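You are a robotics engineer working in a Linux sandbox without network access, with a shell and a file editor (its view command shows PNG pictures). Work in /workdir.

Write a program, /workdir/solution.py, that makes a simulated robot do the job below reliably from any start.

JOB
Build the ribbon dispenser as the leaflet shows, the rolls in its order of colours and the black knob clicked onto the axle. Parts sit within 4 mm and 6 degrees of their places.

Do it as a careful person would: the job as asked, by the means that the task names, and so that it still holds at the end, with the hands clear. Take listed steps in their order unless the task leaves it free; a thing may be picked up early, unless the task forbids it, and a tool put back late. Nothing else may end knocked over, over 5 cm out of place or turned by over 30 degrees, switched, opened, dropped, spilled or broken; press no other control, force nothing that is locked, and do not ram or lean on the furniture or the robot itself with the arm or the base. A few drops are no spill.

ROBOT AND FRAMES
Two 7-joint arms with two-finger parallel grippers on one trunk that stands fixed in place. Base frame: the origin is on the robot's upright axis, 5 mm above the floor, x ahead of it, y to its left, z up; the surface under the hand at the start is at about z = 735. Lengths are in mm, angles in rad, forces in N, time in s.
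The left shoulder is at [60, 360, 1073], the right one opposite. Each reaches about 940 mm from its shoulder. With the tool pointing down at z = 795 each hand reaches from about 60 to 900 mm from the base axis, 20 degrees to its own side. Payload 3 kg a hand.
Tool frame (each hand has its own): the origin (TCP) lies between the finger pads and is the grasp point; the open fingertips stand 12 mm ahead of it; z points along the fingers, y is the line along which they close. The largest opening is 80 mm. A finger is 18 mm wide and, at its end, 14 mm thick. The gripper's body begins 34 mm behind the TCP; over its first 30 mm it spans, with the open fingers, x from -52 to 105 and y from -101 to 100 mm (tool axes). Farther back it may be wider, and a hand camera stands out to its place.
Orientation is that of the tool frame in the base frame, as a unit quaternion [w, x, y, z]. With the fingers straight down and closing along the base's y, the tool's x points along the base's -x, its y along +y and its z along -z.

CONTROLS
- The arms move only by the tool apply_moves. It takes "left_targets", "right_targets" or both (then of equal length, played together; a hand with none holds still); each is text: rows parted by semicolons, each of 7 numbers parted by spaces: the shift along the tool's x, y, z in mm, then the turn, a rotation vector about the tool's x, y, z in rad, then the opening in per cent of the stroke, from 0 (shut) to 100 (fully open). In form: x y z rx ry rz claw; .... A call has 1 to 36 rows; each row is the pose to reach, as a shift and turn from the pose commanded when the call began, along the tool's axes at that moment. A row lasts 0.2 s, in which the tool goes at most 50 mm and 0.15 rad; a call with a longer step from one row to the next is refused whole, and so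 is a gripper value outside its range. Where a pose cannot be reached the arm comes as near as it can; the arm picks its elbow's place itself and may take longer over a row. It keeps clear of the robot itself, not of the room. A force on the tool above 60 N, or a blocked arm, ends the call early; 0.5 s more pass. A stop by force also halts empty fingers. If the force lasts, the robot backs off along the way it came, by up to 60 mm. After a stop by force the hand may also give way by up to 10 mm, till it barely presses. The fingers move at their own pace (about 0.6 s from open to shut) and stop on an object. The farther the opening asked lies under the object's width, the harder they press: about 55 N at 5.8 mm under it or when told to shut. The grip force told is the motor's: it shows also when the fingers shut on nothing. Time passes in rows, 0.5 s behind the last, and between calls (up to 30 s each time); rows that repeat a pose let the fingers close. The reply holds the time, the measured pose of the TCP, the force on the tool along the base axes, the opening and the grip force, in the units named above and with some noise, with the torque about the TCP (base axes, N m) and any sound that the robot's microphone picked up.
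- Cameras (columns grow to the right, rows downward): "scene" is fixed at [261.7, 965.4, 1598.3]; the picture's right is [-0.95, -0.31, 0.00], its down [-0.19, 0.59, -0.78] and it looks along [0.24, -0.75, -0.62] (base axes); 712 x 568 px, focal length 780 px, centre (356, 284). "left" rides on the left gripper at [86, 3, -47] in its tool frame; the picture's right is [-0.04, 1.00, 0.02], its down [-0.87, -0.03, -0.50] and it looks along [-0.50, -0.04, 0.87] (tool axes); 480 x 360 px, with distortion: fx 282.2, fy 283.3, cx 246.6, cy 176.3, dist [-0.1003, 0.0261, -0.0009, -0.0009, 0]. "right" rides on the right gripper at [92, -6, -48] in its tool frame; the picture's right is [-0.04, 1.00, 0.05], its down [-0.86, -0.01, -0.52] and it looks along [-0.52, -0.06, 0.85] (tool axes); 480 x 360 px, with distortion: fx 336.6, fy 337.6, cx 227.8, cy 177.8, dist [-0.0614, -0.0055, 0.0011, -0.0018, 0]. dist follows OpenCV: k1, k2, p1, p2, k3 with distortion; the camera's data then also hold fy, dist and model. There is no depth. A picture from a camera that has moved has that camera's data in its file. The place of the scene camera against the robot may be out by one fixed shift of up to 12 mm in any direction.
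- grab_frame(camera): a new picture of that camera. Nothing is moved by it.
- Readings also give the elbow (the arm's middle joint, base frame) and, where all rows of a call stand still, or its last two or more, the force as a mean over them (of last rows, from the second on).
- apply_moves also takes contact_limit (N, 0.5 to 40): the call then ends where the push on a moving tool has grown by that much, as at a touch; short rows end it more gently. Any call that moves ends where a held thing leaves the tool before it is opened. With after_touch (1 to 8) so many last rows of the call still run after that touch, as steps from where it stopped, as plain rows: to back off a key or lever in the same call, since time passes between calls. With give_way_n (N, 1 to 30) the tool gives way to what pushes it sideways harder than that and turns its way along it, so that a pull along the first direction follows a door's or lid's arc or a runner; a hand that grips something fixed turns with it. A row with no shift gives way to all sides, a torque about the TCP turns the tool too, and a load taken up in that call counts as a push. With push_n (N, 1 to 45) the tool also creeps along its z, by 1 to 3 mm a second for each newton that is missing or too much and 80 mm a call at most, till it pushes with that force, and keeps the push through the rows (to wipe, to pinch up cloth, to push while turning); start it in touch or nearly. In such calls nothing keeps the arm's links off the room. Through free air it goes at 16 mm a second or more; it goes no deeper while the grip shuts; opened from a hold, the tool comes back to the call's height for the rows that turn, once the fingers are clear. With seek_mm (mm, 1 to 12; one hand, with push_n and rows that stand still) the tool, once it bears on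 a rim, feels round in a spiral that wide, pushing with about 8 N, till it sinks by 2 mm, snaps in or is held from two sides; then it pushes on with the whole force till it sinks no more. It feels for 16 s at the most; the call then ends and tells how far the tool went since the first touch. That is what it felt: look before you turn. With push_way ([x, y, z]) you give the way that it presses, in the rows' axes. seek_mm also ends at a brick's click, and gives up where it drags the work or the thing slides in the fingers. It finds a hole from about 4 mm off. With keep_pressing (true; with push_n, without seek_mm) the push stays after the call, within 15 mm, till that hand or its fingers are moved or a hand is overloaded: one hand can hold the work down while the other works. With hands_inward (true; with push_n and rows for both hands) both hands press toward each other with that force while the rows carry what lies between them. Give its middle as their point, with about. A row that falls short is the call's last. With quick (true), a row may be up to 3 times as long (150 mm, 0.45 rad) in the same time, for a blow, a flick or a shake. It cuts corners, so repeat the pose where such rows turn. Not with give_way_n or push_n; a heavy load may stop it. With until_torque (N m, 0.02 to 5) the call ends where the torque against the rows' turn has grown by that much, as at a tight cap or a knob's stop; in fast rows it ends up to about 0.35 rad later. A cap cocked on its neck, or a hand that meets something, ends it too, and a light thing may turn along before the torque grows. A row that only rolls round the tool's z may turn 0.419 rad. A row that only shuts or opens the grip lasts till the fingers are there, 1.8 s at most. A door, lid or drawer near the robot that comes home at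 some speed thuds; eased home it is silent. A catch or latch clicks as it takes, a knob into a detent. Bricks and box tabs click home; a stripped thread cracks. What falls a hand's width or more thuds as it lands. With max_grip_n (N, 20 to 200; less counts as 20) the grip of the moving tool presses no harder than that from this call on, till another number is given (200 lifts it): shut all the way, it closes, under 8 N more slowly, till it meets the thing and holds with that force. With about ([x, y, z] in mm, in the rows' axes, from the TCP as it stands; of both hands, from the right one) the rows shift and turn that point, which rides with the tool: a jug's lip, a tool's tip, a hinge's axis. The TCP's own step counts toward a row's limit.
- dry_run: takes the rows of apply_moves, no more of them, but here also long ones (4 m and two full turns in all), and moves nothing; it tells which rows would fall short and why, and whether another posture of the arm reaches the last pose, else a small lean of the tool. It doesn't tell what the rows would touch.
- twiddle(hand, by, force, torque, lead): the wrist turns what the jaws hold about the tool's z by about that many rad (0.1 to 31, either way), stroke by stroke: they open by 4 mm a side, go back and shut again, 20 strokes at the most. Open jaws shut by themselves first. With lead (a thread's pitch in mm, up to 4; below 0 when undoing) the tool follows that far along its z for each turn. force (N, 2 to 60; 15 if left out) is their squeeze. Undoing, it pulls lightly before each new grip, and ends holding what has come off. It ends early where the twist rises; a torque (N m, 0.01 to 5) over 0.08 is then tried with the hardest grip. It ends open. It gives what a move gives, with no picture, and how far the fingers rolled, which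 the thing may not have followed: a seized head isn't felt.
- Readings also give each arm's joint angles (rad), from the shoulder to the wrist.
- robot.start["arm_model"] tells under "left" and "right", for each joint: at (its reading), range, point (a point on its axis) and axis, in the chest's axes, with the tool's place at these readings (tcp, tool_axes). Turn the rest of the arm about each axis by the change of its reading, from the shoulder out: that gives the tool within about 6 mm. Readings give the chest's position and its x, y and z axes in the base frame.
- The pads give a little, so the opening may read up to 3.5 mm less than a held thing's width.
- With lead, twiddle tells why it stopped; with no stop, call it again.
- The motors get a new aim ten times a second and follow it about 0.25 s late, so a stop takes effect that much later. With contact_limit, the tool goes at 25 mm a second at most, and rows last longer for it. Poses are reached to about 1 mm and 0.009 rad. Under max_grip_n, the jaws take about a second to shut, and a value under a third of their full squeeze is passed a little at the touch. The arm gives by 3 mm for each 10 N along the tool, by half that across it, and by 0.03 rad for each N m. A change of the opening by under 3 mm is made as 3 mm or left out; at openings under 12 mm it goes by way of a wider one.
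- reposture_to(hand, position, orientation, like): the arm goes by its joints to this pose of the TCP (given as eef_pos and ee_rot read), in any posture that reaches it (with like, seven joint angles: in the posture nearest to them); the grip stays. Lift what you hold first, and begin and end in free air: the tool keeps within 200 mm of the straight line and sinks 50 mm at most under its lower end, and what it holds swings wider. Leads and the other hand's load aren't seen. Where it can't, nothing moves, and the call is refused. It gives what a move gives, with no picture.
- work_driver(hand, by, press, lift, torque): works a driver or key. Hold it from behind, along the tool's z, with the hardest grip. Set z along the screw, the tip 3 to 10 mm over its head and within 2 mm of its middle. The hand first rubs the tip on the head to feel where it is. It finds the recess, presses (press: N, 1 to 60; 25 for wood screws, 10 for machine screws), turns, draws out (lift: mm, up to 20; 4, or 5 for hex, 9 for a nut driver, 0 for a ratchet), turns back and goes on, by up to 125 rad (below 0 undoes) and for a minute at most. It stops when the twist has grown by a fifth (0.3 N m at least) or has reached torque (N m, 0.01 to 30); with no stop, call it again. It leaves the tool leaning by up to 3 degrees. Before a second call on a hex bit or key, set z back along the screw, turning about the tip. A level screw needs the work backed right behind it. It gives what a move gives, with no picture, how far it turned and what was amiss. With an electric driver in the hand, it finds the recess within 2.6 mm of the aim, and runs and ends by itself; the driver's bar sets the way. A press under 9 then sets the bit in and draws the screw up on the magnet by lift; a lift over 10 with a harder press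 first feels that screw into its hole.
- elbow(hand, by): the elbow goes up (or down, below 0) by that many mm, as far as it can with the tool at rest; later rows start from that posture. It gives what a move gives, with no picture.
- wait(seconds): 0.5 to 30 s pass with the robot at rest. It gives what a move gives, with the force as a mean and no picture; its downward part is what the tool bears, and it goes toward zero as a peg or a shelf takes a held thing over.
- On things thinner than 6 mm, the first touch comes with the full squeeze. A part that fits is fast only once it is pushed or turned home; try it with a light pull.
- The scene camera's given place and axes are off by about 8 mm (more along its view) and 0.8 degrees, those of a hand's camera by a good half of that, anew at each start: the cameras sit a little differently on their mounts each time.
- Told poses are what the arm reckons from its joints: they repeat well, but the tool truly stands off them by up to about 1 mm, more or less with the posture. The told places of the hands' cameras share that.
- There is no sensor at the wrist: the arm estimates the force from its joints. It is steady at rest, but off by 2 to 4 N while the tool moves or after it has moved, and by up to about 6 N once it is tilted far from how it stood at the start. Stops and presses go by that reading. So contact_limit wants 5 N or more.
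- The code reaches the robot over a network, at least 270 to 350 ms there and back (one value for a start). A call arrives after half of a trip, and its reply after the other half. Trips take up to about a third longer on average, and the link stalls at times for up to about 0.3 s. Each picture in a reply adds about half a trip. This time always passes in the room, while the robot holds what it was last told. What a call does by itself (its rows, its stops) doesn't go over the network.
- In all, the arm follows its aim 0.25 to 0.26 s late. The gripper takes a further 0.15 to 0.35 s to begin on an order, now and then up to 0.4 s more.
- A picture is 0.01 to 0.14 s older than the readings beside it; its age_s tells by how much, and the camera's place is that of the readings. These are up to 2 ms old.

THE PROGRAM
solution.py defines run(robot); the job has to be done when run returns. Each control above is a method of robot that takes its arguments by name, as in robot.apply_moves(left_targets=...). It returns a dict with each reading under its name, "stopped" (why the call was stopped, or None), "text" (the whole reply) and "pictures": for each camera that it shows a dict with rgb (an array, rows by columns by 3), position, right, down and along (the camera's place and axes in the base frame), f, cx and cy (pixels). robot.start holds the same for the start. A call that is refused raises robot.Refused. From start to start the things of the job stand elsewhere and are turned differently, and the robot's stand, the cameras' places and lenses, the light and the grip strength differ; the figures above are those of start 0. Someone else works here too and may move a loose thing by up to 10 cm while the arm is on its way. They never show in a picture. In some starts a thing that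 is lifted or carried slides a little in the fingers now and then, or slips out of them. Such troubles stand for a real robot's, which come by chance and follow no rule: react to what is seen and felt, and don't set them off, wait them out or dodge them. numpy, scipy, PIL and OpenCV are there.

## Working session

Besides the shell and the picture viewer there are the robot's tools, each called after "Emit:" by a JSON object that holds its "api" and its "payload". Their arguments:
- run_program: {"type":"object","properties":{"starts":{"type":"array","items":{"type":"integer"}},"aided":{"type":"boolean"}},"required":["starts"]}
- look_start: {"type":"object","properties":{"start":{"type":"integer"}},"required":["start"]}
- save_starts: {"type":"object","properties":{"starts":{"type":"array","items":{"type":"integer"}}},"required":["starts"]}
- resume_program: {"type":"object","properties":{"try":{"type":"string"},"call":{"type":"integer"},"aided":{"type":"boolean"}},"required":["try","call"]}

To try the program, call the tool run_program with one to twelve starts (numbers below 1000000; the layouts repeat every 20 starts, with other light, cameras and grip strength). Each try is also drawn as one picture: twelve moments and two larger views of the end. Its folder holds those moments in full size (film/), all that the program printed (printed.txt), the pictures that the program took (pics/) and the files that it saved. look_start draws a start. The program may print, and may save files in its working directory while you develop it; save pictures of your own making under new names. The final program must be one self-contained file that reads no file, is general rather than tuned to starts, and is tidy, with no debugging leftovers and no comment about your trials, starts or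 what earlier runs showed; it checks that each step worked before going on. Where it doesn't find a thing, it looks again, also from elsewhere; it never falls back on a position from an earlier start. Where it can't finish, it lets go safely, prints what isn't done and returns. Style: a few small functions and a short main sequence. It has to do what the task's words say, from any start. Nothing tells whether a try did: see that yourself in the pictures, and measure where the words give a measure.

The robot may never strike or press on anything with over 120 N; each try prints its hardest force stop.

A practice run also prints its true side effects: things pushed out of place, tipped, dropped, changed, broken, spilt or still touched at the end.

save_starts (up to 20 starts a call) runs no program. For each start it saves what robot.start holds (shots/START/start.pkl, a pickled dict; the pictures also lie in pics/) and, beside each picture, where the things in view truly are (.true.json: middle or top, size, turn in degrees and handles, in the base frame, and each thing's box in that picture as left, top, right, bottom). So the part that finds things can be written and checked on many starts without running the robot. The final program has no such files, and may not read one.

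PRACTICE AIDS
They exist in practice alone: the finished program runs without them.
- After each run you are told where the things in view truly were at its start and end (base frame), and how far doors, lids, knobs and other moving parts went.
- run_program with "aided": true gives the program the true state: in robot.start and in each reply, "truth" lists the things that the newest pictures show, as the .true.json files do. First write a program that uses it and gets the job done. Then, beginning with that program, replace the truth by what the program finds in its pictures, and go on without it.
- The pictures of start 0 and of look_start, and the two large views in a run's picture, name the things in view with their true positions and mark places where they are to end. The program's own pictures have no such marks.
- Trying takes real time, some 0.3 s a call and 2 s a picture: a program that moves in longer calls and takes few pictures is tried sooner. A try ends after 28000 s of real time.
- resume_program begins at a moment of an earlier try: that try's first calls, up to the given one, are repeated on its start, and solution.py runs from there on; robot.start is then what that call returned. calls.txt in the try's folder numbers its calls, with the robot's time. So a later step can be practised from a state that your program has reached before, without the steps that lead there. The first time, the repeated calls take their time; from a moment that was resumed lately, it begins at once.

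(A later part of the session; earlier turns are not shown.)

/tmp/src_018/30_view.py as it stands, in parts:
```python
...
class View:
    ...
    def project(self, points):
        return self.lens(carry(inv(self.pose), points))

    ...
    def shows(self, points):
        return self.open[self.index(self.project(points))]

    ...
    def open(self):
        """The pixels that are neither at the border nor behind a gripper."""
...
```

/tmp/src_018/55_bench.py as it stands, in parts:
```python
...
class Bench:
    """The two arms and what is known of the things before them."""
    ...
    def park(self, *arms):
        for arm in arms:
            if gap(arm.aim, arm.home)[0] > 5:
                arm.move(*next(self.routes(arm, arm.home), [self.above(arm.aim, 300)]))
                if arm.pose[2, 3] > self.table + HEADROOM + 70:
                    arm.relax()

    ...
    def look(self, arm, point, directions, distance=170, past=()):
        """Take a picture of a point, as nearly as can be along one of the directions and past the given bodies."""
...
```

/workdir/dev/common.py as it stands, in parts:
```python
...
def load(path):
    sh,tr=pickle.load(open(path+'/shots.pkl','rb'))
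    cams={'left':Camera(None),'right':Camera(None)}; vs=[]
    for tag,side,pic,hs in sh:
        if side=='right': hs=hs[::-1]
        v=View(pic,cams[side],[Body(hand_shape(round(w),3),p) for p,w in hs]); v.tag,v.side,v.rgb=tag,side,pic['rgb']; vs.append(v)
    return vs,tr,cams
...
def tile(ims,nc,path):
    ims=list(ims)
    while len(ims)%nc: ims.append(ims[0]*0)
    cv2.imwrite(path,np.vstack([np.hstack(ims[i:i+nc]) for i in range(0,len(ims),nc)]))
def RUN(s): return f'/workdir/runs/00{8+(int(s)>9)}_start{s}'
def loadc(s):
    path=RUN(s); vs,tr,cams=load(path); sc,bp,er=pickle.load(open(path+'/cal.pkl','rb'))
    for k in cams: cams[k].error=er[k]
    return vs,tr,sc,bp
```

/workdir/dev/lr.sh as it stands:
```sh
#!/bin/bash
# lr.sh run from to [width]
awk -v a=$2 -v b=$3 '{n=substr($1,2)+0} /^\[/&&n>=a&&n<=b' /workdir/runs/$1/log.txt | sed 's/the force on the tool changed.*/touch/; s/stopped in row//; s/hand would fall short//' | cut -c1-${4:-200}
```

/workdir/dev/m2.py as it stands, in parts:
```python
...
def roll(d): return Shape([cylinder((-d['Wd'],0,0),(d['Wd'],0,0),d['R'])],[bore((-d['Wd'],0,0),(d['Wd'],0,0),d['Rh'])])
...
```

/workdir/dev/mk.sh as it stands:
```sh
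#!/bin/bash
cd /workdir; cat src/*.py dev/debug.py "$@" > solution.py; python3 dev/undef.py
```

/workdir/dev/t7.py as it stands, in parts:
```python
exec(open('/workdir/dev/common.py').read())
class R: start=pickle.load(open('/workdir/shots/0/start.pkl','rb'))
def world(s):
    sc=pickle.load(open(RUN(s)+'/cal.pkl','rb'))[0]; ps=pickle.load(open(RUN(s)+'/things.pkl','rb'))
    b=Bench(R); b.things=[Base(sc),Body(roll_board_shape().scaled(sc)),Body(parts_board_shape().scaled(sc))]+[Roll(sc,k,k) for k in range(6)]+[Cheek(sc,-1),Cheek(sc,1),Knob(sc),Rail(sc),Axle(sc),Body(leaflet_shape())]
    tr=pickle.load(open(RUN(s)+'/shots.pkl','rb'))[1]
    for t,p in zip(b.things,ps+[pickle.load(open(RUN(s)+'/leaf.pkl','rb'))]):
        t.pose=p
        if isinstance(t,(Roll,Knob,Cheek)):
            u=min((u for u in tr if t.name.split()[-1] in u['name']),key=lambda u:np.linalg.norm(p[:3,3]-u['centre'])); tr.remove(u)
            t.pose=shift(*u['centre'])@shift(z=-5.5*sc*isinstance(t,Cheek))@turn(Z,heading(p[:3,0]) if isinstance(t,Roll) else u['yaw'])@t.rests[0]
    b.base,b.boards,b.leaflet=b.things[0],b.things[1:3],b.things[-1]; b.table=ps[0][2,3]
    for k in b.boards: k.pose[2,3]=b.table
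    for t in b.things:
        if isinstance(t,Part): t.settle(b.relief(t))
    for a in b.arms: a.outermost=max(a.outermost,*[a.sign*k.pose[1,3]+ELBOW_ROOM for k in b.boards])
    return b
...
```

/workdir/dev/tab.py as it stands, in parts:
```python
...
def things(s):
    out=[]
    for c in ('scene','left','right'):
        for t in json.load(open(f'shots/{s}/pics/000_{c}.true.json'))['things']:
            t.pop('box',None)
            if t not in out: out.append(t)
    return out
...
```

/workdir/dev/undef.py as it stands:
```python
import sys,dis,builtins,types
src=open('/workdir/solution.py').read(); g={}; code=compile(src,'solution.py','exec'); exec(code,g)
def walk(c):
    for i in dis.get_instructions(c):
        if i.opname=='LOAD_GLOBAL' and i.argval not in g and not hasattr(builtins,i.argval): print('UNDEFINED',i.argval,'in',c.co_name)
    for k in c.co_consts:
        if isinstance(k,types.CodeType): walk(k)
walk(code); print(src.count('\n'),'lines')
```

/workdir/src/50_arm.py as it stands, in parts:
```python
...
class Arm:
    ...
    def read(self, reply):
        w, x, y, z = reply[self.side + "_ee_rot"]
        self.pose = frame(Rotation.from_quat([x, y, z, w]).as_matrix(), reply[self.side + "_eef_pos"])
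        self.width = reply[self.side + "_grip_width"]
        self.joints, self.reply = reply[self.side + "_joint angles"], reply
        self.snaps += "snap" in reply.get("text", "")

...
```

```bash
cd /workdir && dev/lr.sh 019_start19 150 163 420 | grep -v follow; dev/lr.sh 019_start19 235 300 190 | grep -v "follow"; echo; dev/lr.sh 019_start2 425 460 300 | grep -v follow;  dev/lr.sh 019_start2 535 548 420 | grep -v follow; echo; dev/lr.sh 019_start5 370 382 420 | grep -v follow;  dev/lr.sh 019_start5 460 475 520 | grep -v follow
```

```text
[151 336s] sight base s0.92 e[-0.5 -1.   0.4] [ 0.2  0.2 -0.   0.  -0.   0. ]
[151 336s] grip left cheek s0.92 e[-0.3 -0.  -0. ] [ 0.  0.  0. -0.  0.  0.] 2 9.50
[152 342s]    at [-1.1  1.8 24.7 -5.9  0.1  0.5]
[156 349s] in [-0.  -0.9  0.5  0.2  0.2  0.2] base s0.91 e[ 0.3 -0.4  0.4] [ 1.3  1.  -0.   0.  -0.  -0.3]
[159 359s]    move: {} the right forearm leant on something, up to 38 N | stops so far: 1 |  16 (right hand): the arm was blocked; =measured r[ 1.6  -0.3   0.    0.19  0.29 -0.11][ 440. -346. 1079.]
[237 527s] grip green roll s0.61 e[-0.7 -2.7  2. ] [-0.  -0.1  0.  -0.   0.  -0. ] 1 47.20
[239 532s] sight base s0.89 e[ 0.4 -0.2  0.4] [-1.   0.1 -0.  -0.   0.   0. ]
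[240 534s]    at [ 0.5 -0.6 28.7  0.1  0.2  0.1]
[241 537s]    move: {'contact_limit': 11} stops so far: 1 |  8 (left hand): touch;  l[ 1.6  -0.8  -1.6  -0.22  0.25  0.06][666.  14. 802.]
[242 537s] in [-0.2  0.9 17.5  0.1  0.2 -0. ] base s0.86 e[ 0.3 -0.3  0.4] [ 0.1 -0.  -0.   0.   0.   0.1]
[244 540s]    at [-0.3  1.5 28.  -0.  -0.1  0.1]
[245 543s]    move: {'contact_limit': 11} stops so far: 1 |  8 (left hand): touch;  l[-0.5   1.8   0.2  -0.18 -0.21  0.15][668.  14. 802.]
[246 543s] in [ 0.2  2.8 17.5 -0.  -0.1  0.1] base s0.85 e[ 0.1 -0.2  0.4] [-0.1 -0.3 -0.   0.   0.   0. ]
[248 547s]    at [-0.4 -1.6 27.9 -0.  -0.1  0.1]
[249 550s]    move: {'contact_limit': 11} stops so far: 1 |  8 (left hand): touch;  l[ 0.9   0.3   1.2  -0.15 -0.04  0.22][664.  15. 802.]
[250 550s] in [-0.2 -1.7 17.2 -0.  -0.2  0.1] base s0.88 e[ 0.2 -0.2  0.4] [-0.   0.2 -0.   0.   0.  -0. ]
[252 554s]    at [ 1.5  1.2 28.   0.2  0.2 -0.4]
[253 556s]    move: {'contact_limit': 11} stops so far: 1 |  8 (left hand): touch;  l[ 2.6   0.1  -1.5  -0.16  0.16 -0.14][666.  12. 801.]
[254 556s] in [ 2.7  1.5 16.3  0.2  0.2 -0.4] base s0.94 e[0.1 0.  0.4] [-0.2 -0.2 -0.   0.   0.  -0. ]
[256 560s]    at [-1.1 -0.5 29.5 -0.5 -0.   0. ]
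[257 563s]    move: {'contact_limit': 11} stops so far: 1 |  8 (left hand): touch;  l[ 2.6   1.9   0.5  -0.27  0.19  0.22][665.  17. 802.]
[258 563s] in [-2.4 -0.7 17.4 -0.5 -0.   0.1] base s0.85 e[ 0.1 -0.   0.4] [ 0.   0.1 -0.   0.   0.  -0. ]
[260 567s]    at [ 1.8 -0.7 28.  -0.  -0.2  0.1]
[261 569s]    move: {'contact_limit': 11} stops so far: 1 |  8 (left hand): touch;  l[ 2.6   0.1  -0.3  -0.02  0.2   0.06][664.  13. 800.]
[262 569s] in [ 1.7 -1.  16.2  0.1 -0.1  0.1] base s0.91 e[ 0.2 -0.3  0.4] [ 0.2  0.1  0.  -0.   0.   0. ]
[264 573s]    at [-1.4  0.4 28.4  0.1 -0.1  0.1]
[265 576s]    move: {'contact_limit': 11} stops so far: 1 |  8 (left hand): touch;  l[ 0.1   0.7   1.4  -0.08 -0.03  0.06][667.  15. 801.]
[266 576s] in [-1.2  1.2 16.5  0.1 -0.1  0. ] base s0.89 e[ 0.3 -0.4  0.4] [ 0.1  0.1 -0.  -0.   0.   0.1]
[267 579s] TROUBLE the green roll did not go in
[282 604s] find base s0.91 e[ 0.3 -1.1  0.5] True 25 0.52 [671.7  49.6 746.4] [-0.17 -0.98  0.  ]
[285 615s] checkpoint
[285 615s] plan green roll w47 l(415,395,1100 y0 l5 d375 r40)>l(665,14,784 y80 l10 d605 r147)
[288 619s] grip green roll s0.51 e[-0.6  2.3 -1.6] [-4.  -0.6 -3.7  0.  12.4 -2.6] 1 47.00
[292 632s] grip2 green roll s0.51 e[  0.8  13.8 -10.6] [-15.6  -1.2 -12.6   0.  -32.3   0.7]
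[292 632s] plan green roll w47 l(665,14,877 y80 l10 d597 r147)>l(680,269,776 y-121 l-22 d580 r-80) via
[296 642s] grip green roll s0.35 e[0.8 0.9 0.6] [19.1  1.   2.8 -0.  46.  -3.9] 1 47.00
[300 654s] grip2 green roll s0.34 e[0.4 0.5 0.4] [18.6  1.2  2.6 -0.  45.5 -3.4]
[300 654s] plan green roll w47 l(680,269,877 y-121 l-22 d575 r-80)>l(665,13,785 y83 l23 d596 r139)

[426 918s] checkpoint
[435 930s] find knob s0.96 e[ 0.5 -0.2  0.1] True 25 0.54 [ 807.5 -173.2  763.1] [ 0.01  0.   -1.  ]
[438 937s]    hole -1.00 -1.00 1.00
[438 937s] plan knob w21 r(808,-173,770 y37 l-25 d628 r-10)>r(614,-197,769 y-210 l48 d443 r45) via
[441 946s] pick knob s0.90 e[ 0.6 -0.1  0.1] (0.16 0.00)
[443 952s]    move: {'contact_limit': 11}  2 (right hand): touch;  r[ 0.   -2.1   0.2   0.17 -0.05 -0.05][ 809. -174.  784.]
[443 952s] TROUBLE the right arm did not get to its aim
[458 977s] find base s0.86 e[ 0.1 -0.2 -0. ] True 25 0.32 [582.8  91.7 748.7] [-0. -1. -0.]
[535 1135s]    squeeze 0 [0.1, 6.0, 0.9] [1.7, -7.2, -1.8] [-0.8 -0.1  0.8 -0.2  0.2  0. ] 1
[539 1146s]    move: {} the right forearm leant on something, up to 35 N | stops so far: 1 |  18 (right hand): the arm was blocked (forearm on something outside); =measured r[-1.2  -0.6  -0.9   0.17 -0.04  0.13][ 433. -355. 1076.]
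[546 1160s] check knob s0.22 e[0.  0.3 0.8] 0.90 [-0.3  0.1 -0.  -0.  -0.  -0. ] [0.96, 0.86, 0.85, 0.44, 0.3, 0.27, 0.14]
[548 1166s] checkpoint
[548 1166s] TROUBLE no way was found to take the rail

[375 790s] grip2 axle s0.86 e[ 0.9  0.4 -0.7] [ 0.1  0.1  0.1 -0.   0.1 -0. ]
[379 804s]    move: {} the right forearm leant on something, up to 38 N | stops so far: 1 |  16 (right hand): the arm was blocked; =measured r[-1.1   0.3  -1.2  -0.11 -0.15 -0.02][ 434. -281. 1050.]
[467 989s] grip knob s0.80 e[-0.7 -0.1  0.6] 19.90
[471 1002s]    move: {} the right forearm leant on something, up to 67 N | stops so far: 2 |  13 (right hand): the arm was blocked (forearm on something outside); =measured r[ 1.3   0.5  -1.2  -0.01  0.    0.03][ 441. -271. 1035.]
[472 1004s]    move: {'hand': 'right', 'position': [415.0, -395.0, 1100.0], 'orientation': [-0.04361938736533588, 0.0, 0.9990482215818577, 0.0], 'like': [0.316, -0.607, -0.358, 2.522, -0.204, 1.292, 0.094]} the right forearm leant on something, up to 25 N | stops so far: 2
```

View /workdir/runs/019_start19/f544_find_knob.jpg

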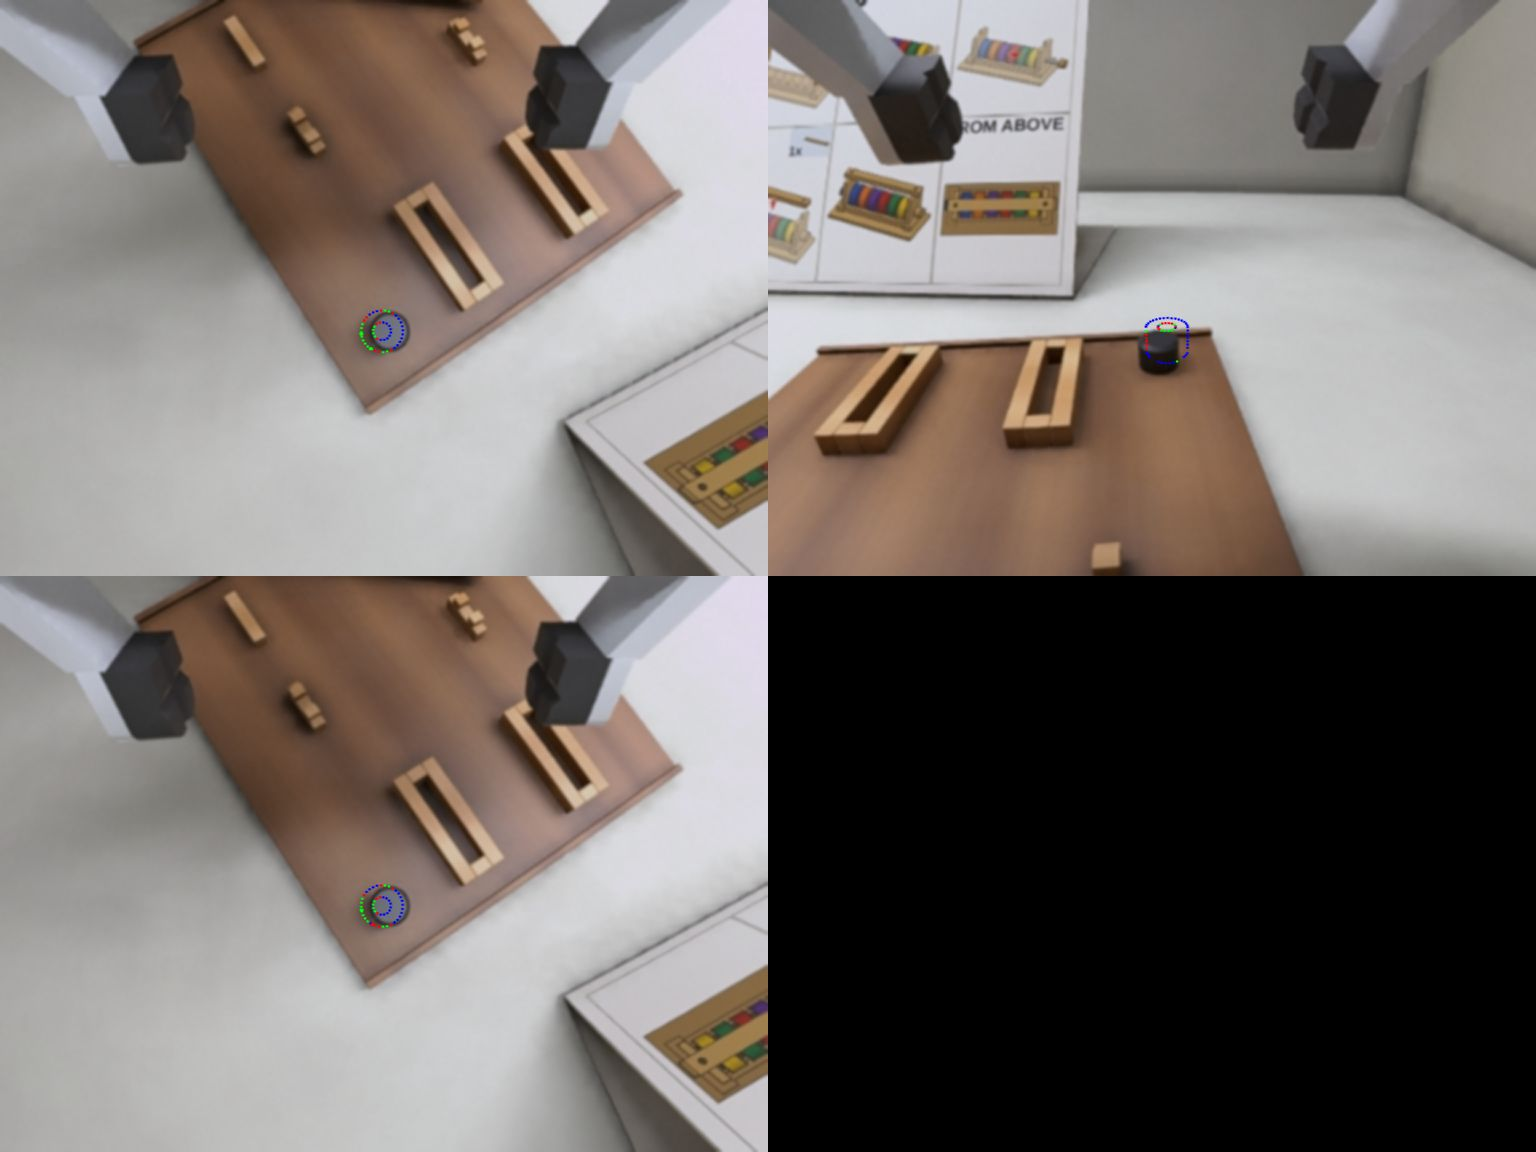

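```bash
cd /workdir && cat > /tmp/b.py <<'E'
exec(open('/workdir/dev/common.py').read())
ims=[]
ys=[(pickle.load(open(RUN(s)+'/things.pkl','rb'))[2][1,3],s) for s in range(20)]
print([(round(y),s) for y,s in sorted(ys)])
for y,s in sorted(ys)[-8:]:
    vs,tr,sc,bp=loadc(s)
    g=np.mgrid[1100:200:-2.5,-100:-900:-2.5]; P=np.stack([g[0],g[1],g[0]*0+bp[2,3]],-1)
    out=np.zeros((*P.shape[:2],3),np.uint8)
    for v in [v for v in vs if v.side=='right'][:6][::-1]:
        px=np.float32(v.project(P)); m=v.shows(P); out[m]=cv2.remap(v.rgb,px,None,cv2.INTER_LINEAR)[m][:,::-1]
    for k in (-400,-500,-600,-700): out[::6,int((-100-k)/2.5)]=(0,0,255)
    for k in (400,600,800): out[int((1100-k)/2.5),::6]=(0,0,255)
    cv2.putText(out,str(s),(5,20),0,.7,(0,255,255),2); ims.append(out)
tile(ims,4,'/tmp/o.png')
E
python3 /tmp/b.py; python3 -c "
import pickle,pprint
s=pickle.load(open('/workdir/shots/0/start.pkl','rb')); pprint.pprint(s['arm_model']['right'],width=200,compact=True)"
```

```text
[(-439, 18), (-435, 11), (-431, 4), (-429, 14), (-416, 16), (-379, 10), (-363, 1), (-342, 7), (-341, 0), (-339, 17), (-329, 12), (-310, 15), (-275, 13), (-268, 3), (-268, 9), (-257, 6), (-252, 5), (-224, 2), (-184, 8), (-161, 19)]
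{'at': [0.2536, -0.15603, 0.08988, 2.28795, 0.01641, 1.00932, 0.33371],
 'axis': [[0.0, 0.0, 1.0], [-0.2509, 0.968, 0.0], [-0.1504, -0.039, 0.9879], [-0.3357, 0.9419, -0.0139], [0.7997, 0.2772, -0.5326], [-0.3275, 0.9448, -0.0001], [-0.0002, -0.0002, -1.0]],
 'point': [[60.0, -360.0, 0.0], [60.0, -360.0, 0.0], [12.5, -372.3, 312.2], [89.2, -344.8, 324.9], [437.3, -222.7, 190.2], [437.3, -222.7, 190.2], [520.5, -193.9, 83.2]],
 'range': [[-2.86234, 2.86234], [-1.72788, 1.72788], [-2.86234, 2.86234], [0.10472, 3.03687], [-2.86234, 2.86234], [-0.57596, 3.12414], [-3.64774, 2.07694]],
 'slides': [False, False, False, False, False, False, False],
 'tcp': [520.5, -193.9, -16.8],
 'tool_axes': [[-1.0, 0.0001, 0.0002], [0.0001, 1.0, -0.0002], [-0.0002, -0.0002, -1.0]]}
```

View /tmp/o.png

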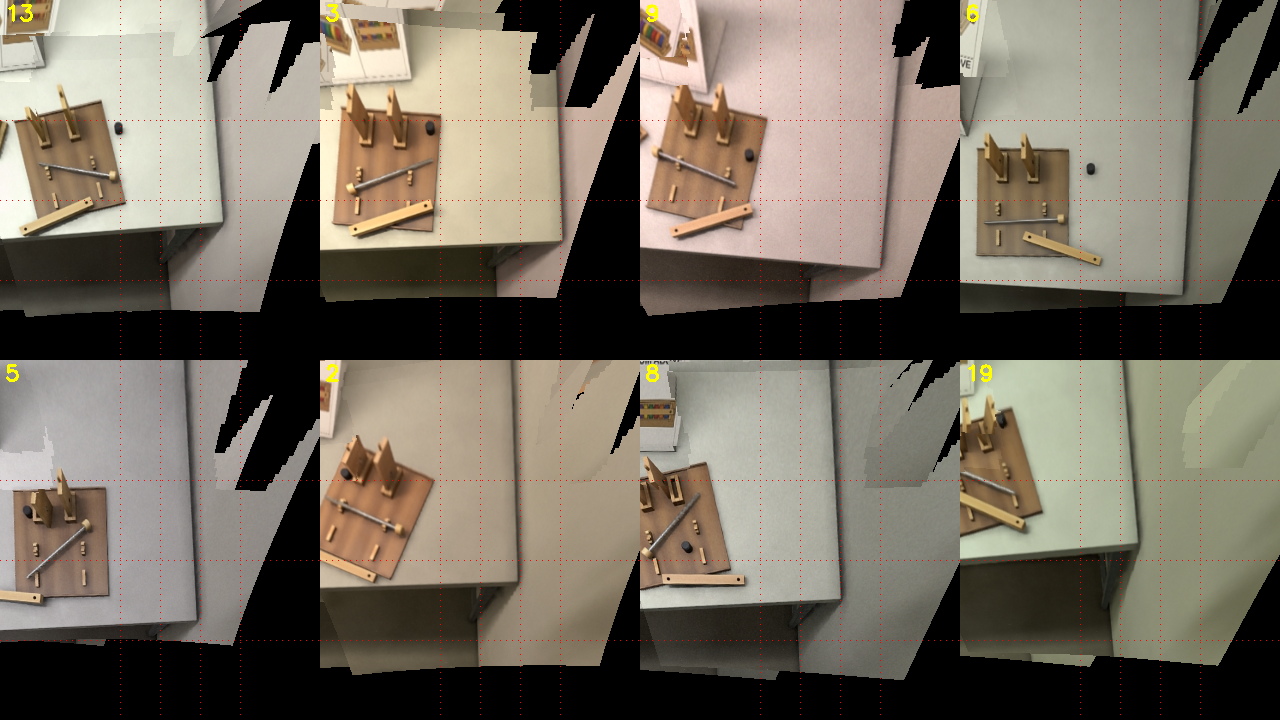

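```bash
cd /workdir && cat > /tmp/x.py <<'E'

def run(robot):
    global MOST_ROWS
    b = Bench(robot); a = b.right; rec = []
    rd = Arm.read
    def read(self, r):
        rd(self, r); rec.append((self.side, TAG[0], self.pose, np.array(self.joints), np.array(r[self.side + "_elbow"]), r.get("text", "")[-200:]))
    TAG = ["start"]; Arm.read = read; a.read(robot.start)
    b.table = 760
    b.park(*b.arms)
    for k, d in enumerate([(-X + Y - Z), (X - Z), (-X - Z), (Y - .5 * Z), (-Y - Z), (X + Y - .3 * Z)]):
        MOST_ROWS = 3 if k % 2 == 0 else 23
        TAG[0] = f"look{k}"
        b.picture = lambda arm: None
        b.look(a, np.array([600., 60, 800]), [d])
        TAG[0] = f"park{k}"
        b.park(a)
    TAG[0] = "rep"
    for like in ([0.3, -0.3, -0.6, 2.4, 0, 1, 0], [-0.5, -0.3, 0.6, 2.4, 0, 1, 0], [0, -0.3, 0, 2.4, 0, 1, 0]):
        q = np.roll(Rotation.from_matrix(a.home[:3, :3]).as_quat(), 1).tolist()
        r = robot.reposture_to(hand="right", position=a.home[:3, 3].tolist(), orientation=q, like=like); a.read(r)
    print(r["text"])
    pickle.dump(rec, open("rec.pkl", "wb"))
E
dev/mk.sh /tmp/x.py
```

```text
1926 lines
```

Emit:
{"api": "run_program", "payload": {"starts": [18], "aided": true}}

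```text
start 18: the program ran to its end; ended at 107 s after 65 calls; force stops 0; side effects: none; picture: runs/020_start18/film.png
truly, at the start (base frame, mm): ribbon dispenser base middle [688.0, -116.0, 746.0], turned -15.0 degrees; ribbon roll middle [682.0, 254.0, 763.0], turned 155.0 degrees; ribbon roll middle [681.0, 151.0, 764.0], turned 146.0 degrees; ribbon roll middle [795.0, 227.0, 763.0], turned 179.0 degrees; ribbon roll middle [794.0, 124.0, 763.0], turned 140.0 degrees; ribbon roll middle [681.0, 202.0, 763.0], turned 146.0 degrees; ribbon roll middle [795.0, 175.0, 763.0], turned 174.0 degrees; wooden cheek middle [825.0, -397.0, 778.0], turned 85.0 degrees; wooden cheek middle [818.0, -476.0, 778.0], turned 85.0 degrees; steel axle middle [716.0, -441.0, 750.0], turned 175.0 degrees; wooden rail middle [604.0, -415.0, 747.0], turned 96.0 degrees; black end knob middle [811.0, -368.0, 745.0], turned 25.0 degrees; parts board middle [735.0, 189.0, 744.0], turned -91.0 degrees; parts board middle [737.0, -440.0, 741.0], turned -95.0 degrees
truly, at the end (base frame, mm): ribbon dispenser base middle [688.0, -116.0, 746.0], turned -15.0 degrees; ribbon roll middle [682.0, 254.0, 763.0], turned 155.0 degrees; ribbon roll middle [681.0, 151.0, 764.0], turned 146.0 degrees; ribbon roll middle [795.0, 227.0, 763.0], turned 179.0 degrees; ribbon roll middle [794.0, 124.0, 763.0], turned 140.0 degrees; ribbon roll middle [681.0, 202.0, 763.0], turned 146.0 degrees; ribbon roll middle [795.0, 175.0, 763.0], turned 174.0 degrees; wooden cheek middle [825.0, -397.0, 778.0], turned 85.0 degrees; wooden cheek middle [818.0, -476.0, 778.0], turned 85.0 degrees; steel axle middle [716.0, -441.0, 750.0], turned 175.0 degrees; wooden rail middle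 [604.0, -415.0, 747.0], turned 96.0 degrees; black end knob middle [811.0, -368.0, 745.0], turned 25.0 degrees
clock: 106.9
left_eef_pos: [415.0, 394.7, 1100.3]
left_ee_rot: [-0.043, 0.001, 0.999, 0.0]
left_wrist_force: [0.6, -1.6, 0.7]
left_ft_torque: [0.33, 0.03, 0.03]
left_grip_width: 80.0
left_gripper_force: 0.1
left_joint angles: [0.009, -0.569, -0.089, 2.529, -0.056, 1.265, -0.047]
left_elbow: [-41.1, 367.9, 1383.0]
right_eef_pos: [414.5, -394.9, 1100.2]
right_ee_rot: [-0.044, 0.001, 0.999, 0.0]
right_wrist_force: [-1.3, -1.2, 0.0]
right_ft_torque: [-0.06, -0.18, 0.09]
right_grip_width: 80.0
right_gripper_force: 0.1
right_joint angles: [-0.134, -0.565, 0.037, 2.527, 0.01, 1.267, -0.106]
right_elbow: [-38.9, -344.1, 1384.0]
chest position: [0.1, -0.1, 1072.9]
chest axes: [[1.0, 0.0, 0.0], [0.0, 1.0, 0.0], [0.0, 0.0, 1.0]]
```

```bash
cd /workdir && cat > /tmp/b.py <<'E'
exec(open('/workdir/dev/common.py').read())
rec=[r for r in pickle.load(open('/workdir/runs/020_start18/rec.pkl','rb')) if r[0]=='right']
for s,t,T,q,e,tx in rec: print(t,T[:3,3].round(),q,e.round())
E
python3 /tmp/b.py
```

```text
start [ 545. -228. 1037.] [ 0.17 -0.1   0.09  2.27  0.01  0.96  0.26] [ 110. -344. 1395.]
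start [ 414. -395. 1099.] [ 0.02 -0.57 -0.1   2.53 -0.06  1.27 -0.04] [ -41. -371. 1383.]
start [ 415. -395. 1100.] [ 0.02 -0.57 -0.1   2.53 -0.06  1.27 -0.04] [ -40. -371. 1384.]
look0 [ 433. -357. 1082.] [ 0.11 -0.48 -0.11  2.5  -0.02  1.23 -0.19] [ -13. -377. 1391.]
look0 [ 460. -300. 1054.] [ 0.23 -0.34 -0.11  2.45  0.07  1.16 -0.44] [  35. -375. 1398.]
look0 [ 487. -242. 1027.] [ 0.32 -0.17 -0.1   2.36  0.16  1.11 -0.73] [  87. -360. 1398.]
look0 [ 515. -185.  999.] [ 0.38 -0.01 -0.08  2.25  0.26  1.07 -1.03] [ 137. -337. 1389.]
look0 [ 542. -128.  971.] [ 0.39  0.17 -0.03  2.11  0.35  1.06 -1.34] [ 185. -311. 1371.]
look0 [569. -70. 943.] [ 0.38  0.35  0.04  1.93  0.4   1.06 -1.63] [ 230. -288. 1342.]
look0 [596. -13. 916.] [ 0.36  0.54  0.13  1.73  0.41  1.07 -1.91] [ 273. -268. 1303.]
look0 [614.  25. 898.] [ 0.35  0.67  0.18  1.57  0.4   1.09 -2.08] [ 299. -256. 1270.]
park0 [596. -13. 916.] [ 0.38  0.53  0.1   1.73  0.43  1.07 -1.91] [ 271. -266. 1304.]
park0 [568. -71. 944.] [ 0.39  0.34  0.04  1.94  0.41  1.06 -1.63] [ 229. -288. 1343.]
park0 [ 542. -128.  971.] [ 0.39  0.17 -0.03  2.11  0.35  1.05 -1.34] [ 184. -311. 1371.]
park0 [ 514. -185.  999.] [ 0.36 -0.01 -0.07  2.25  0.26  1.07 -1.03] [ 136. -337. 1390.]
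park0 [ 487. -242. 1026.] [ 0.31 -0.18 -0.1   2.37  0.17  1.1  -0.72] [  86. -360. 1399.]
park0 [ 460. -299. 1054.] [ 0.22 -0.34 -0.1   2.45  0.07  1.16 -0.44] [  35. -374. 1398.]
park0 [ 433. -357. 1081.] [ 0.13 -0.48 -0.12  2.51 -0.02  1.23 -0.18] [ -13. -380. 1391.]
park0 [ 415. -395. 1100.] [ 0.04 -0.57 -0.12  2.53 -0.07  1.27 -0.04] [ -41. -374. 1383.]
look1 [588.  75. 904.] [ 0.51  0.54  0.22  1.82 -0.48  0.64  1.06] [ 254. -231. 1302.]
park1 [ 415. -395. 1100.] [ 0.01 -0.57 -0.09  2.53 -0.05  1.26 -0.05] [ -42. -368. 1383.]
look2 [ 430. -361. 1085.] [ 0.09 -0.5  -0.08  2.51 -0.04  1.23 -0.21] [ -18. -374. 1390.]
look2 [ 453. -310. 1062.] [ 0.2  -0.38 -0.08  2.47 -0.01  1.17 -0.47] [  20. -375. 1397.]
look2 [ 475. -259. 1040.] [ 0.3  -0.25 -0.07  2.4   0.02  1.13 -0.74] [  64. -365. 1400.]
look2 [ 498. -209. 1017.] [ 0.37 -0.1  -0.05  2.31  0.05  1.09 -1.04] [ 108. -346. 1396.]
look2 [ 521. -158.  994.] [ 0.41  0.05 -0.01  2.18  0.07  1.08 -1.34] [ 151. -322. 1384.]
look2 [ 544. -107.  971.] [ 0.42  0.21  0.04  2.04  0.09  1.08 -1.65] [ 191. -298. 1365.]
look2 [566. -57. 948.] [ 0.41  0.37  0.1   1.87  0.09  1.1  -1.95] [ 231. -276. 1338.]
look2 [589.  -5. 925.] [ 0.44  0.55  0.13  1.65  0.06  1.16 -2.24] [ 266. -250. 1301.]
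look2 [612.  46. 903.] [ 0.44  0.74  0.21  1.39  0.01  1.24 -2.53] [ 300. -227. 1251.]
look2 [611.  45. 903.] [ 0.44  0.74  0.21  1.4   0.01  1.23 -2.53] [ 299. -228. 1252.]
park2 [597.  10. 918.] [ 0.43  0.6   0.17  1.58  0.04  1.17 -2.34] [ 278. -245. 1287.]
park2 [574. -40. 941.] [ 0.43  0.42  0.11  1.81  0.08  1.11 -2.04] [ 242. -267. 1328.]
park2 [551. -90. 964.] [ 0.42  0.26  0.06  1.99  0.1   1.08 -1.75] [ 203. -291. 1358.]
park2 [ 529. -141.  986.] [ 0.41  0.1   0.01  2.14  0.09  1.07 -1.45] [ 164. -315. 1379.]
park2 [ 506. -192. 1009.] [ 0.37 -0.05 -0.03  2.27  0.07  1.08 -1.15] [ 122. -338. 1393.]
park2 [ 483. -242. 1032.] [ 0.31 -0.2  -0.06  2.37  0.04  1.11 -0.85] [  79. -359. 1399.]
park2 [ 460. -294. 1054.] [ 0.28 -0.34 -0.12  2.46 -0.01  1.15 -0.55] [  34. -377. 1398.]
park2 [ 438. -344. 1077.] [ 0.17 -0.47 -0.12  2.5  -0.04  1.21 -0.28] [  -6. -381. 1392.]
park2 [ 415. -395. 1100.] [ 0.04 -0.57 -0.12  2.52 -0.07  1.27 -0.03] [ -41. -374. 1383.]
park2 [ 415. -395. 1100.] [ 0.04 -0.57 -0.12  2.52 -0.07  1.27 -0.04] [ -41. -374. 1383.]
look3 [585.  25. 898.] [ 0.46  0.46  0.14  1.99  0.71  0.53 -1.59] [ 246. -255. 1320.]
park3 [ 415. -395. 1100.] [ 0.06 -0.57 -0.13  2.53 -0.08  1.27 -0.02] [ -41. -377. 1383.]
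look4 [ 450. -326. 1068.] [ 0.12 -0.41 -0.04  2.48  0.01  1.18  0.16] [  10. -369. 1396.]
look4 [ 502. -224. 1021.] [ 0.19 -0.13  0.08  2.33  0.11  1.06  0.41] [  99. -346. 1397.]
look4 [ 555. -121.  974.] [0.26 0.19 0.15 2.07 0.13 1.02 0.66] [ 192. -311. 1368.]
look4 [608. -17. 927.] [0.36 0.53 0.17 1.7  0.13 1.05 0.89] [ 269. -266. 1306.]
look4 [643.  53. 895.] [0.44 0.79 0.17 1.34 0.13 1.15 1.03] [ 309. -227. 1237.]
park4 [608. -16. 926.] [0.37 0.53 0.17 1.7  0.13 1.05 0.9 ] [ 269. -265. 1305.]
park4 [ 556. -120.  973.] [0.26 0.19 0.16 2.07 0.14 1.01 0.66] [ 192. -312. 1368.]
park4 [ 503. -222. 1021.] [ 0.18 -0.12  0.09  2.33  0.12  1.06  0.41] [ 101. -345. 1397.]
park4 [ 450. -325. 1068.] [ 0.1  -0.41 -0.02  2.48  0.02  1.18  0.15] [  11. -367. 1396.]
park4 [ 415. -396. 1101.] [ 0.04 -0.57 -0.12  2.52 -0.07  1.27 -0.04] [ -40. -374. 1383.]
look5 [565.  46. 898.] [ 0.57  0.43  0.12  2.17  0.13  0.06 -0.25] [ 227. -240. 1327.]
park5 [ 415. -395. 1100.] [ 0.05 -0.57 -0.13  2.52 -0.07  1.27 -0.03] [ -41. -375. 1383.]
rep [ 415. -395. 1100.] [ 0.29 -0.6  -0.34  2.52 -0.19  1.29  0.09] [ -41. -419. 1378.]
rep [ 415. -395. 1100.] [-0.48 -0.6   0.34  2.52  0.18  1.28 -0.26] [ -29. -283. 1378.]
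rep [ 414. -395. 1100.] [-0.13 -0.56  0.04  2.53  0.01  1.27 -0.11] [ -39. -344. 1384.]
```

```bash
cd /workdir && dev/lr.sh 019_start19 205 237 200;  dev/lr.sh 019_start19 285 330 200 | grep -v "follow b"; ls runs/019_start19/f2[12389]*; dev/lr.sh 019_start2 458 490 200 | grep -v "follow b"
```

```text
[210 467s]    follow yellow roll s0.93 e[-0.3 -0.6  1.6] 0.79 [-2.1 -0.5 -0.4  2.6 -2.8 -1.9]
[210 467s] grip yellow roll s0.93 e[-0.3 -0.6  1.6] [-0.1 -0.1 -0.2 -0.   0.  -0. ] 1 46.20
[212 472s]    follow base s0.98 e[ 0.1 -0.3  0.4] 0.87 [-0.6 -0.1 -0.   0.   0.   0. ]
[212 472s] sight base s0.98 e[ 0.1 -0.3  0.4] [-0.6 -0.1  0.   0.   0.   0.1]
[213 474s]    at [-0.1  0.4 28.1  0.2 -0.  -0.3]
[215 477s]    follow base s0.87 e[ 0.1 -0.2  0.4] 0.76 [24.5 -0.1  0.   0.   0.  -0. ]
[215 477s] in [-0.1  0.1  0.7  0.2 -0.  -0.1] base s0.87 e[ 0.1 -0.2  0.4] [-0.1 -0.1  0.   0.   0.  -0. ]
[224 496s]    follow base s0.94 e[ 0.1 -1.2  0.4] 0.84 [ 0.9  0.2  0.   0.  -0.  -0. ]
[224 496s] check yellow roll s0.34 e[-0.1 -0.7 -0.4] 0.94 [-0.3 -0.   0.1  0.  -0.1 -0.1] [0.88, 0.86, 0.87, 0.84, 0.8, 0.53, 0.26]
[226 504s] checkpoint
[226 504s] plan green roll w47 l(795,478,782 y-84 l16 d661 r-37)>l(665,13,784 y80 l10 d605 r147)
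[229 508s]    follow board s0.97 0.87 [-0.4 -0.   0.  -0.   0.  -0. ]
[229 508s]    follow green roll s0.63 e[1.3 1.7 1.3] 0 [ 0.7  0.2  0.1  0.6 -0.  -5.6]
[229 508s] pick green roll s0.63 e[1.3 1.7 1.3] (1.69 0.83)
[237 527s]    follow green roll s0.61 e[-0.7 -2.7  2. ] 0 [-21.1  -0.3 -23.9  -3.5 -31.    2.4]
[237 527s] grip green roll s0.61 e[-0.7 -2.7  2. ] [-0.  -0.1  0.  -0.   0.  -0. ] 1 47.20
[285 615s] checkpoint
[285 615s] plan green roll w47 l(415,395,1100 y0 l5 d375 r40)>l(665,14,784 y80 l10 d605 r147)
[288 619s]    follow green roll s0.51 e[-0.7 -1.7  2.1] 0.90 [-4.  -0.6 -3.7 -0.  12.4 -2.6]
[288 619s] grip green roll s0.51 e[-0.6  2.3 -1.6] [-4.  -0.6 -3.7  0.  12.4 -2.6] 1 47.00
[291 626s]    follow green roll s0.51 e[-0.7 -1.7  2.1] 0.53 [-15.6  -1.2 -12.6   1.9 -32.3   0.7]
[292 632s] grip2 green roll s0.51 e[  0.8  13.8 -10.6] [-15.6  -1.2 -12.6   0.  -32.3   0.7]
[292 632s] plan green roll w47 l(665,14,877 y80 l10 d597 r147)>l(680,269,776 y-121 l-22 d580 r-80) via
[296 642s]    follow green roll s0.35 e[ -7.9 -16.2  -2.1] 1.13 [19.1  1.   2.8 -0.5 46.  -3.9]
[296 642s] grip green roll s0.35 e[0.8 0.9 0.6] [19.1  1.   2.8 -0.  46.  -3.9] 1 47.00
[299 648s]    follow green roll s0.34 e[ -7.8 -16.2  -2.1] 0.87 [18.6  1.2  2.6  0.3 45.5 -3.4]
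[300 654s] grip2 green roll s0.34 e[0.4 0.5 0.4] [18.6  1.2  2.6 -0.  45.5 -3.4]
[300 654s] plan green roll w47 l(680,269,877 y-121 l-22 d575 r-80)>l(665,13,785 y83 l23 d596 r139)
[304 663s]    follow green roll s1.01 e[-0.6 -0.7  0.3] 0.92 [-3.  -0.4 -3.3  2.2 -2.  -0.8]
[304 663s] grip green roll s1.01 e[-0.6 -0.7  0.3] [-0.1 -0.1  0.1 -0.  -0.  -0. ] 1 47.00
[306 668s] sight base s0.87 e[ 0.  -0.4  0.5] [-0.6 -0.4 -0.   0.   0.  -0. ]
[307 670s]    at [-0.5  0.7 28.4  0.1 -0.   0.2]
[309 673s] in [ 0.2 -0.   0.9  0.2 -0.1  0.2] base s0.91 e[ 0.2 -0.3  0.5] [-0.2  0.1 -0.  -0.   0.   0. ]
[318 690s] check green roll s0.35 e[ 0.4 -0.3 -0.3] 0.93 [ 0.   0.2  0.1  0.  -0.2  0. ] [1.0, 0.9, 0.88, 0.81, 0.47, 0.38, 0.26]
[320 698s] checkpoint
[320 698s] plan red roll w47 l(687,450,782 y-87 l2 d551 r-49)>l(669,38,784 y-100 l0 d607 r-27)
[323 702s]    follow red roll s0.74 e[-0.2  0.3  0.8] 0.69 [-0.3  0.7 -0.  -0.   0.   1. ]
[323 702s] pick red roll s0.74 e[-0.2  0.3  0.8] (1.77 0.16)
[330 717s]    follow red roll s0.72 e[-0.4  0.8  0.5] 0 [ 16.8   0.5 -14.4  -0.5  22.9  -0.5]
[330 717s] grip red roll s0.72 e[-0.4  0.8  0.5] [-0. -0. -0.  0. -0.  0.] 1 46.40
runs/019_start19/f210_follow_yellow_roll.jpg
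runs/019_start19/f212_follow_base.jpg
runs/019_start19/f215_follow_base.jpg
runs/019_start19/f224_check_yellow_roll.jpg
runs/019_start19/f224_follow_base.jpg
runs/019_start19/f229_follow_green_roll.jpg
runs/019_start19/f237_follow_green_roll.jpg
runs/019_start19/f239_follow_base.jpg
runs/019_start19/f282_find_base.jpg
runs/019_start19/f288_follow_green_roll.jpg
runs/019_start19/f291_follow_green_roll.jpg
runs/019_start19/f296_follow_green_roll.jpg
runs/019_start19/f299_follow_green_roll.jpg
[458 977s] find base s0.86 e[ 0.1 -0.2 -0. ] True 25 0.32 [582.8  91.7 748.7] [-0. -1. -0.]
[469 998s] find knob s0.96 e[ 1.  -0.2 -0. ] True 25 0.52 [ 835.  -185.2  763. ] [ 0.01  0.01 -1.  ]
[472 1006s]    hole -1.00 -1.00 0.99
[476 1018s] checkpoint
[476 1018s] plan knob w21 r(835,-185,770 y-110 l48 d665 r-130)>r(664,-197,769 y-30 l-25 d502 r-109) via
[480 1027s]    follow knob s0.90 e[ 1.1  0.5 -0. ] 0.80 [-0.  -0.6  0.6 -5.9  0.  -0. ]
[480 1027s] pick knob s0.90 e[ 1.1  0.5 -0. ] (0.76 0.00)
[487 1043s] grip knob s0.90 e[0.4 0.1 0.6] 20.00
```

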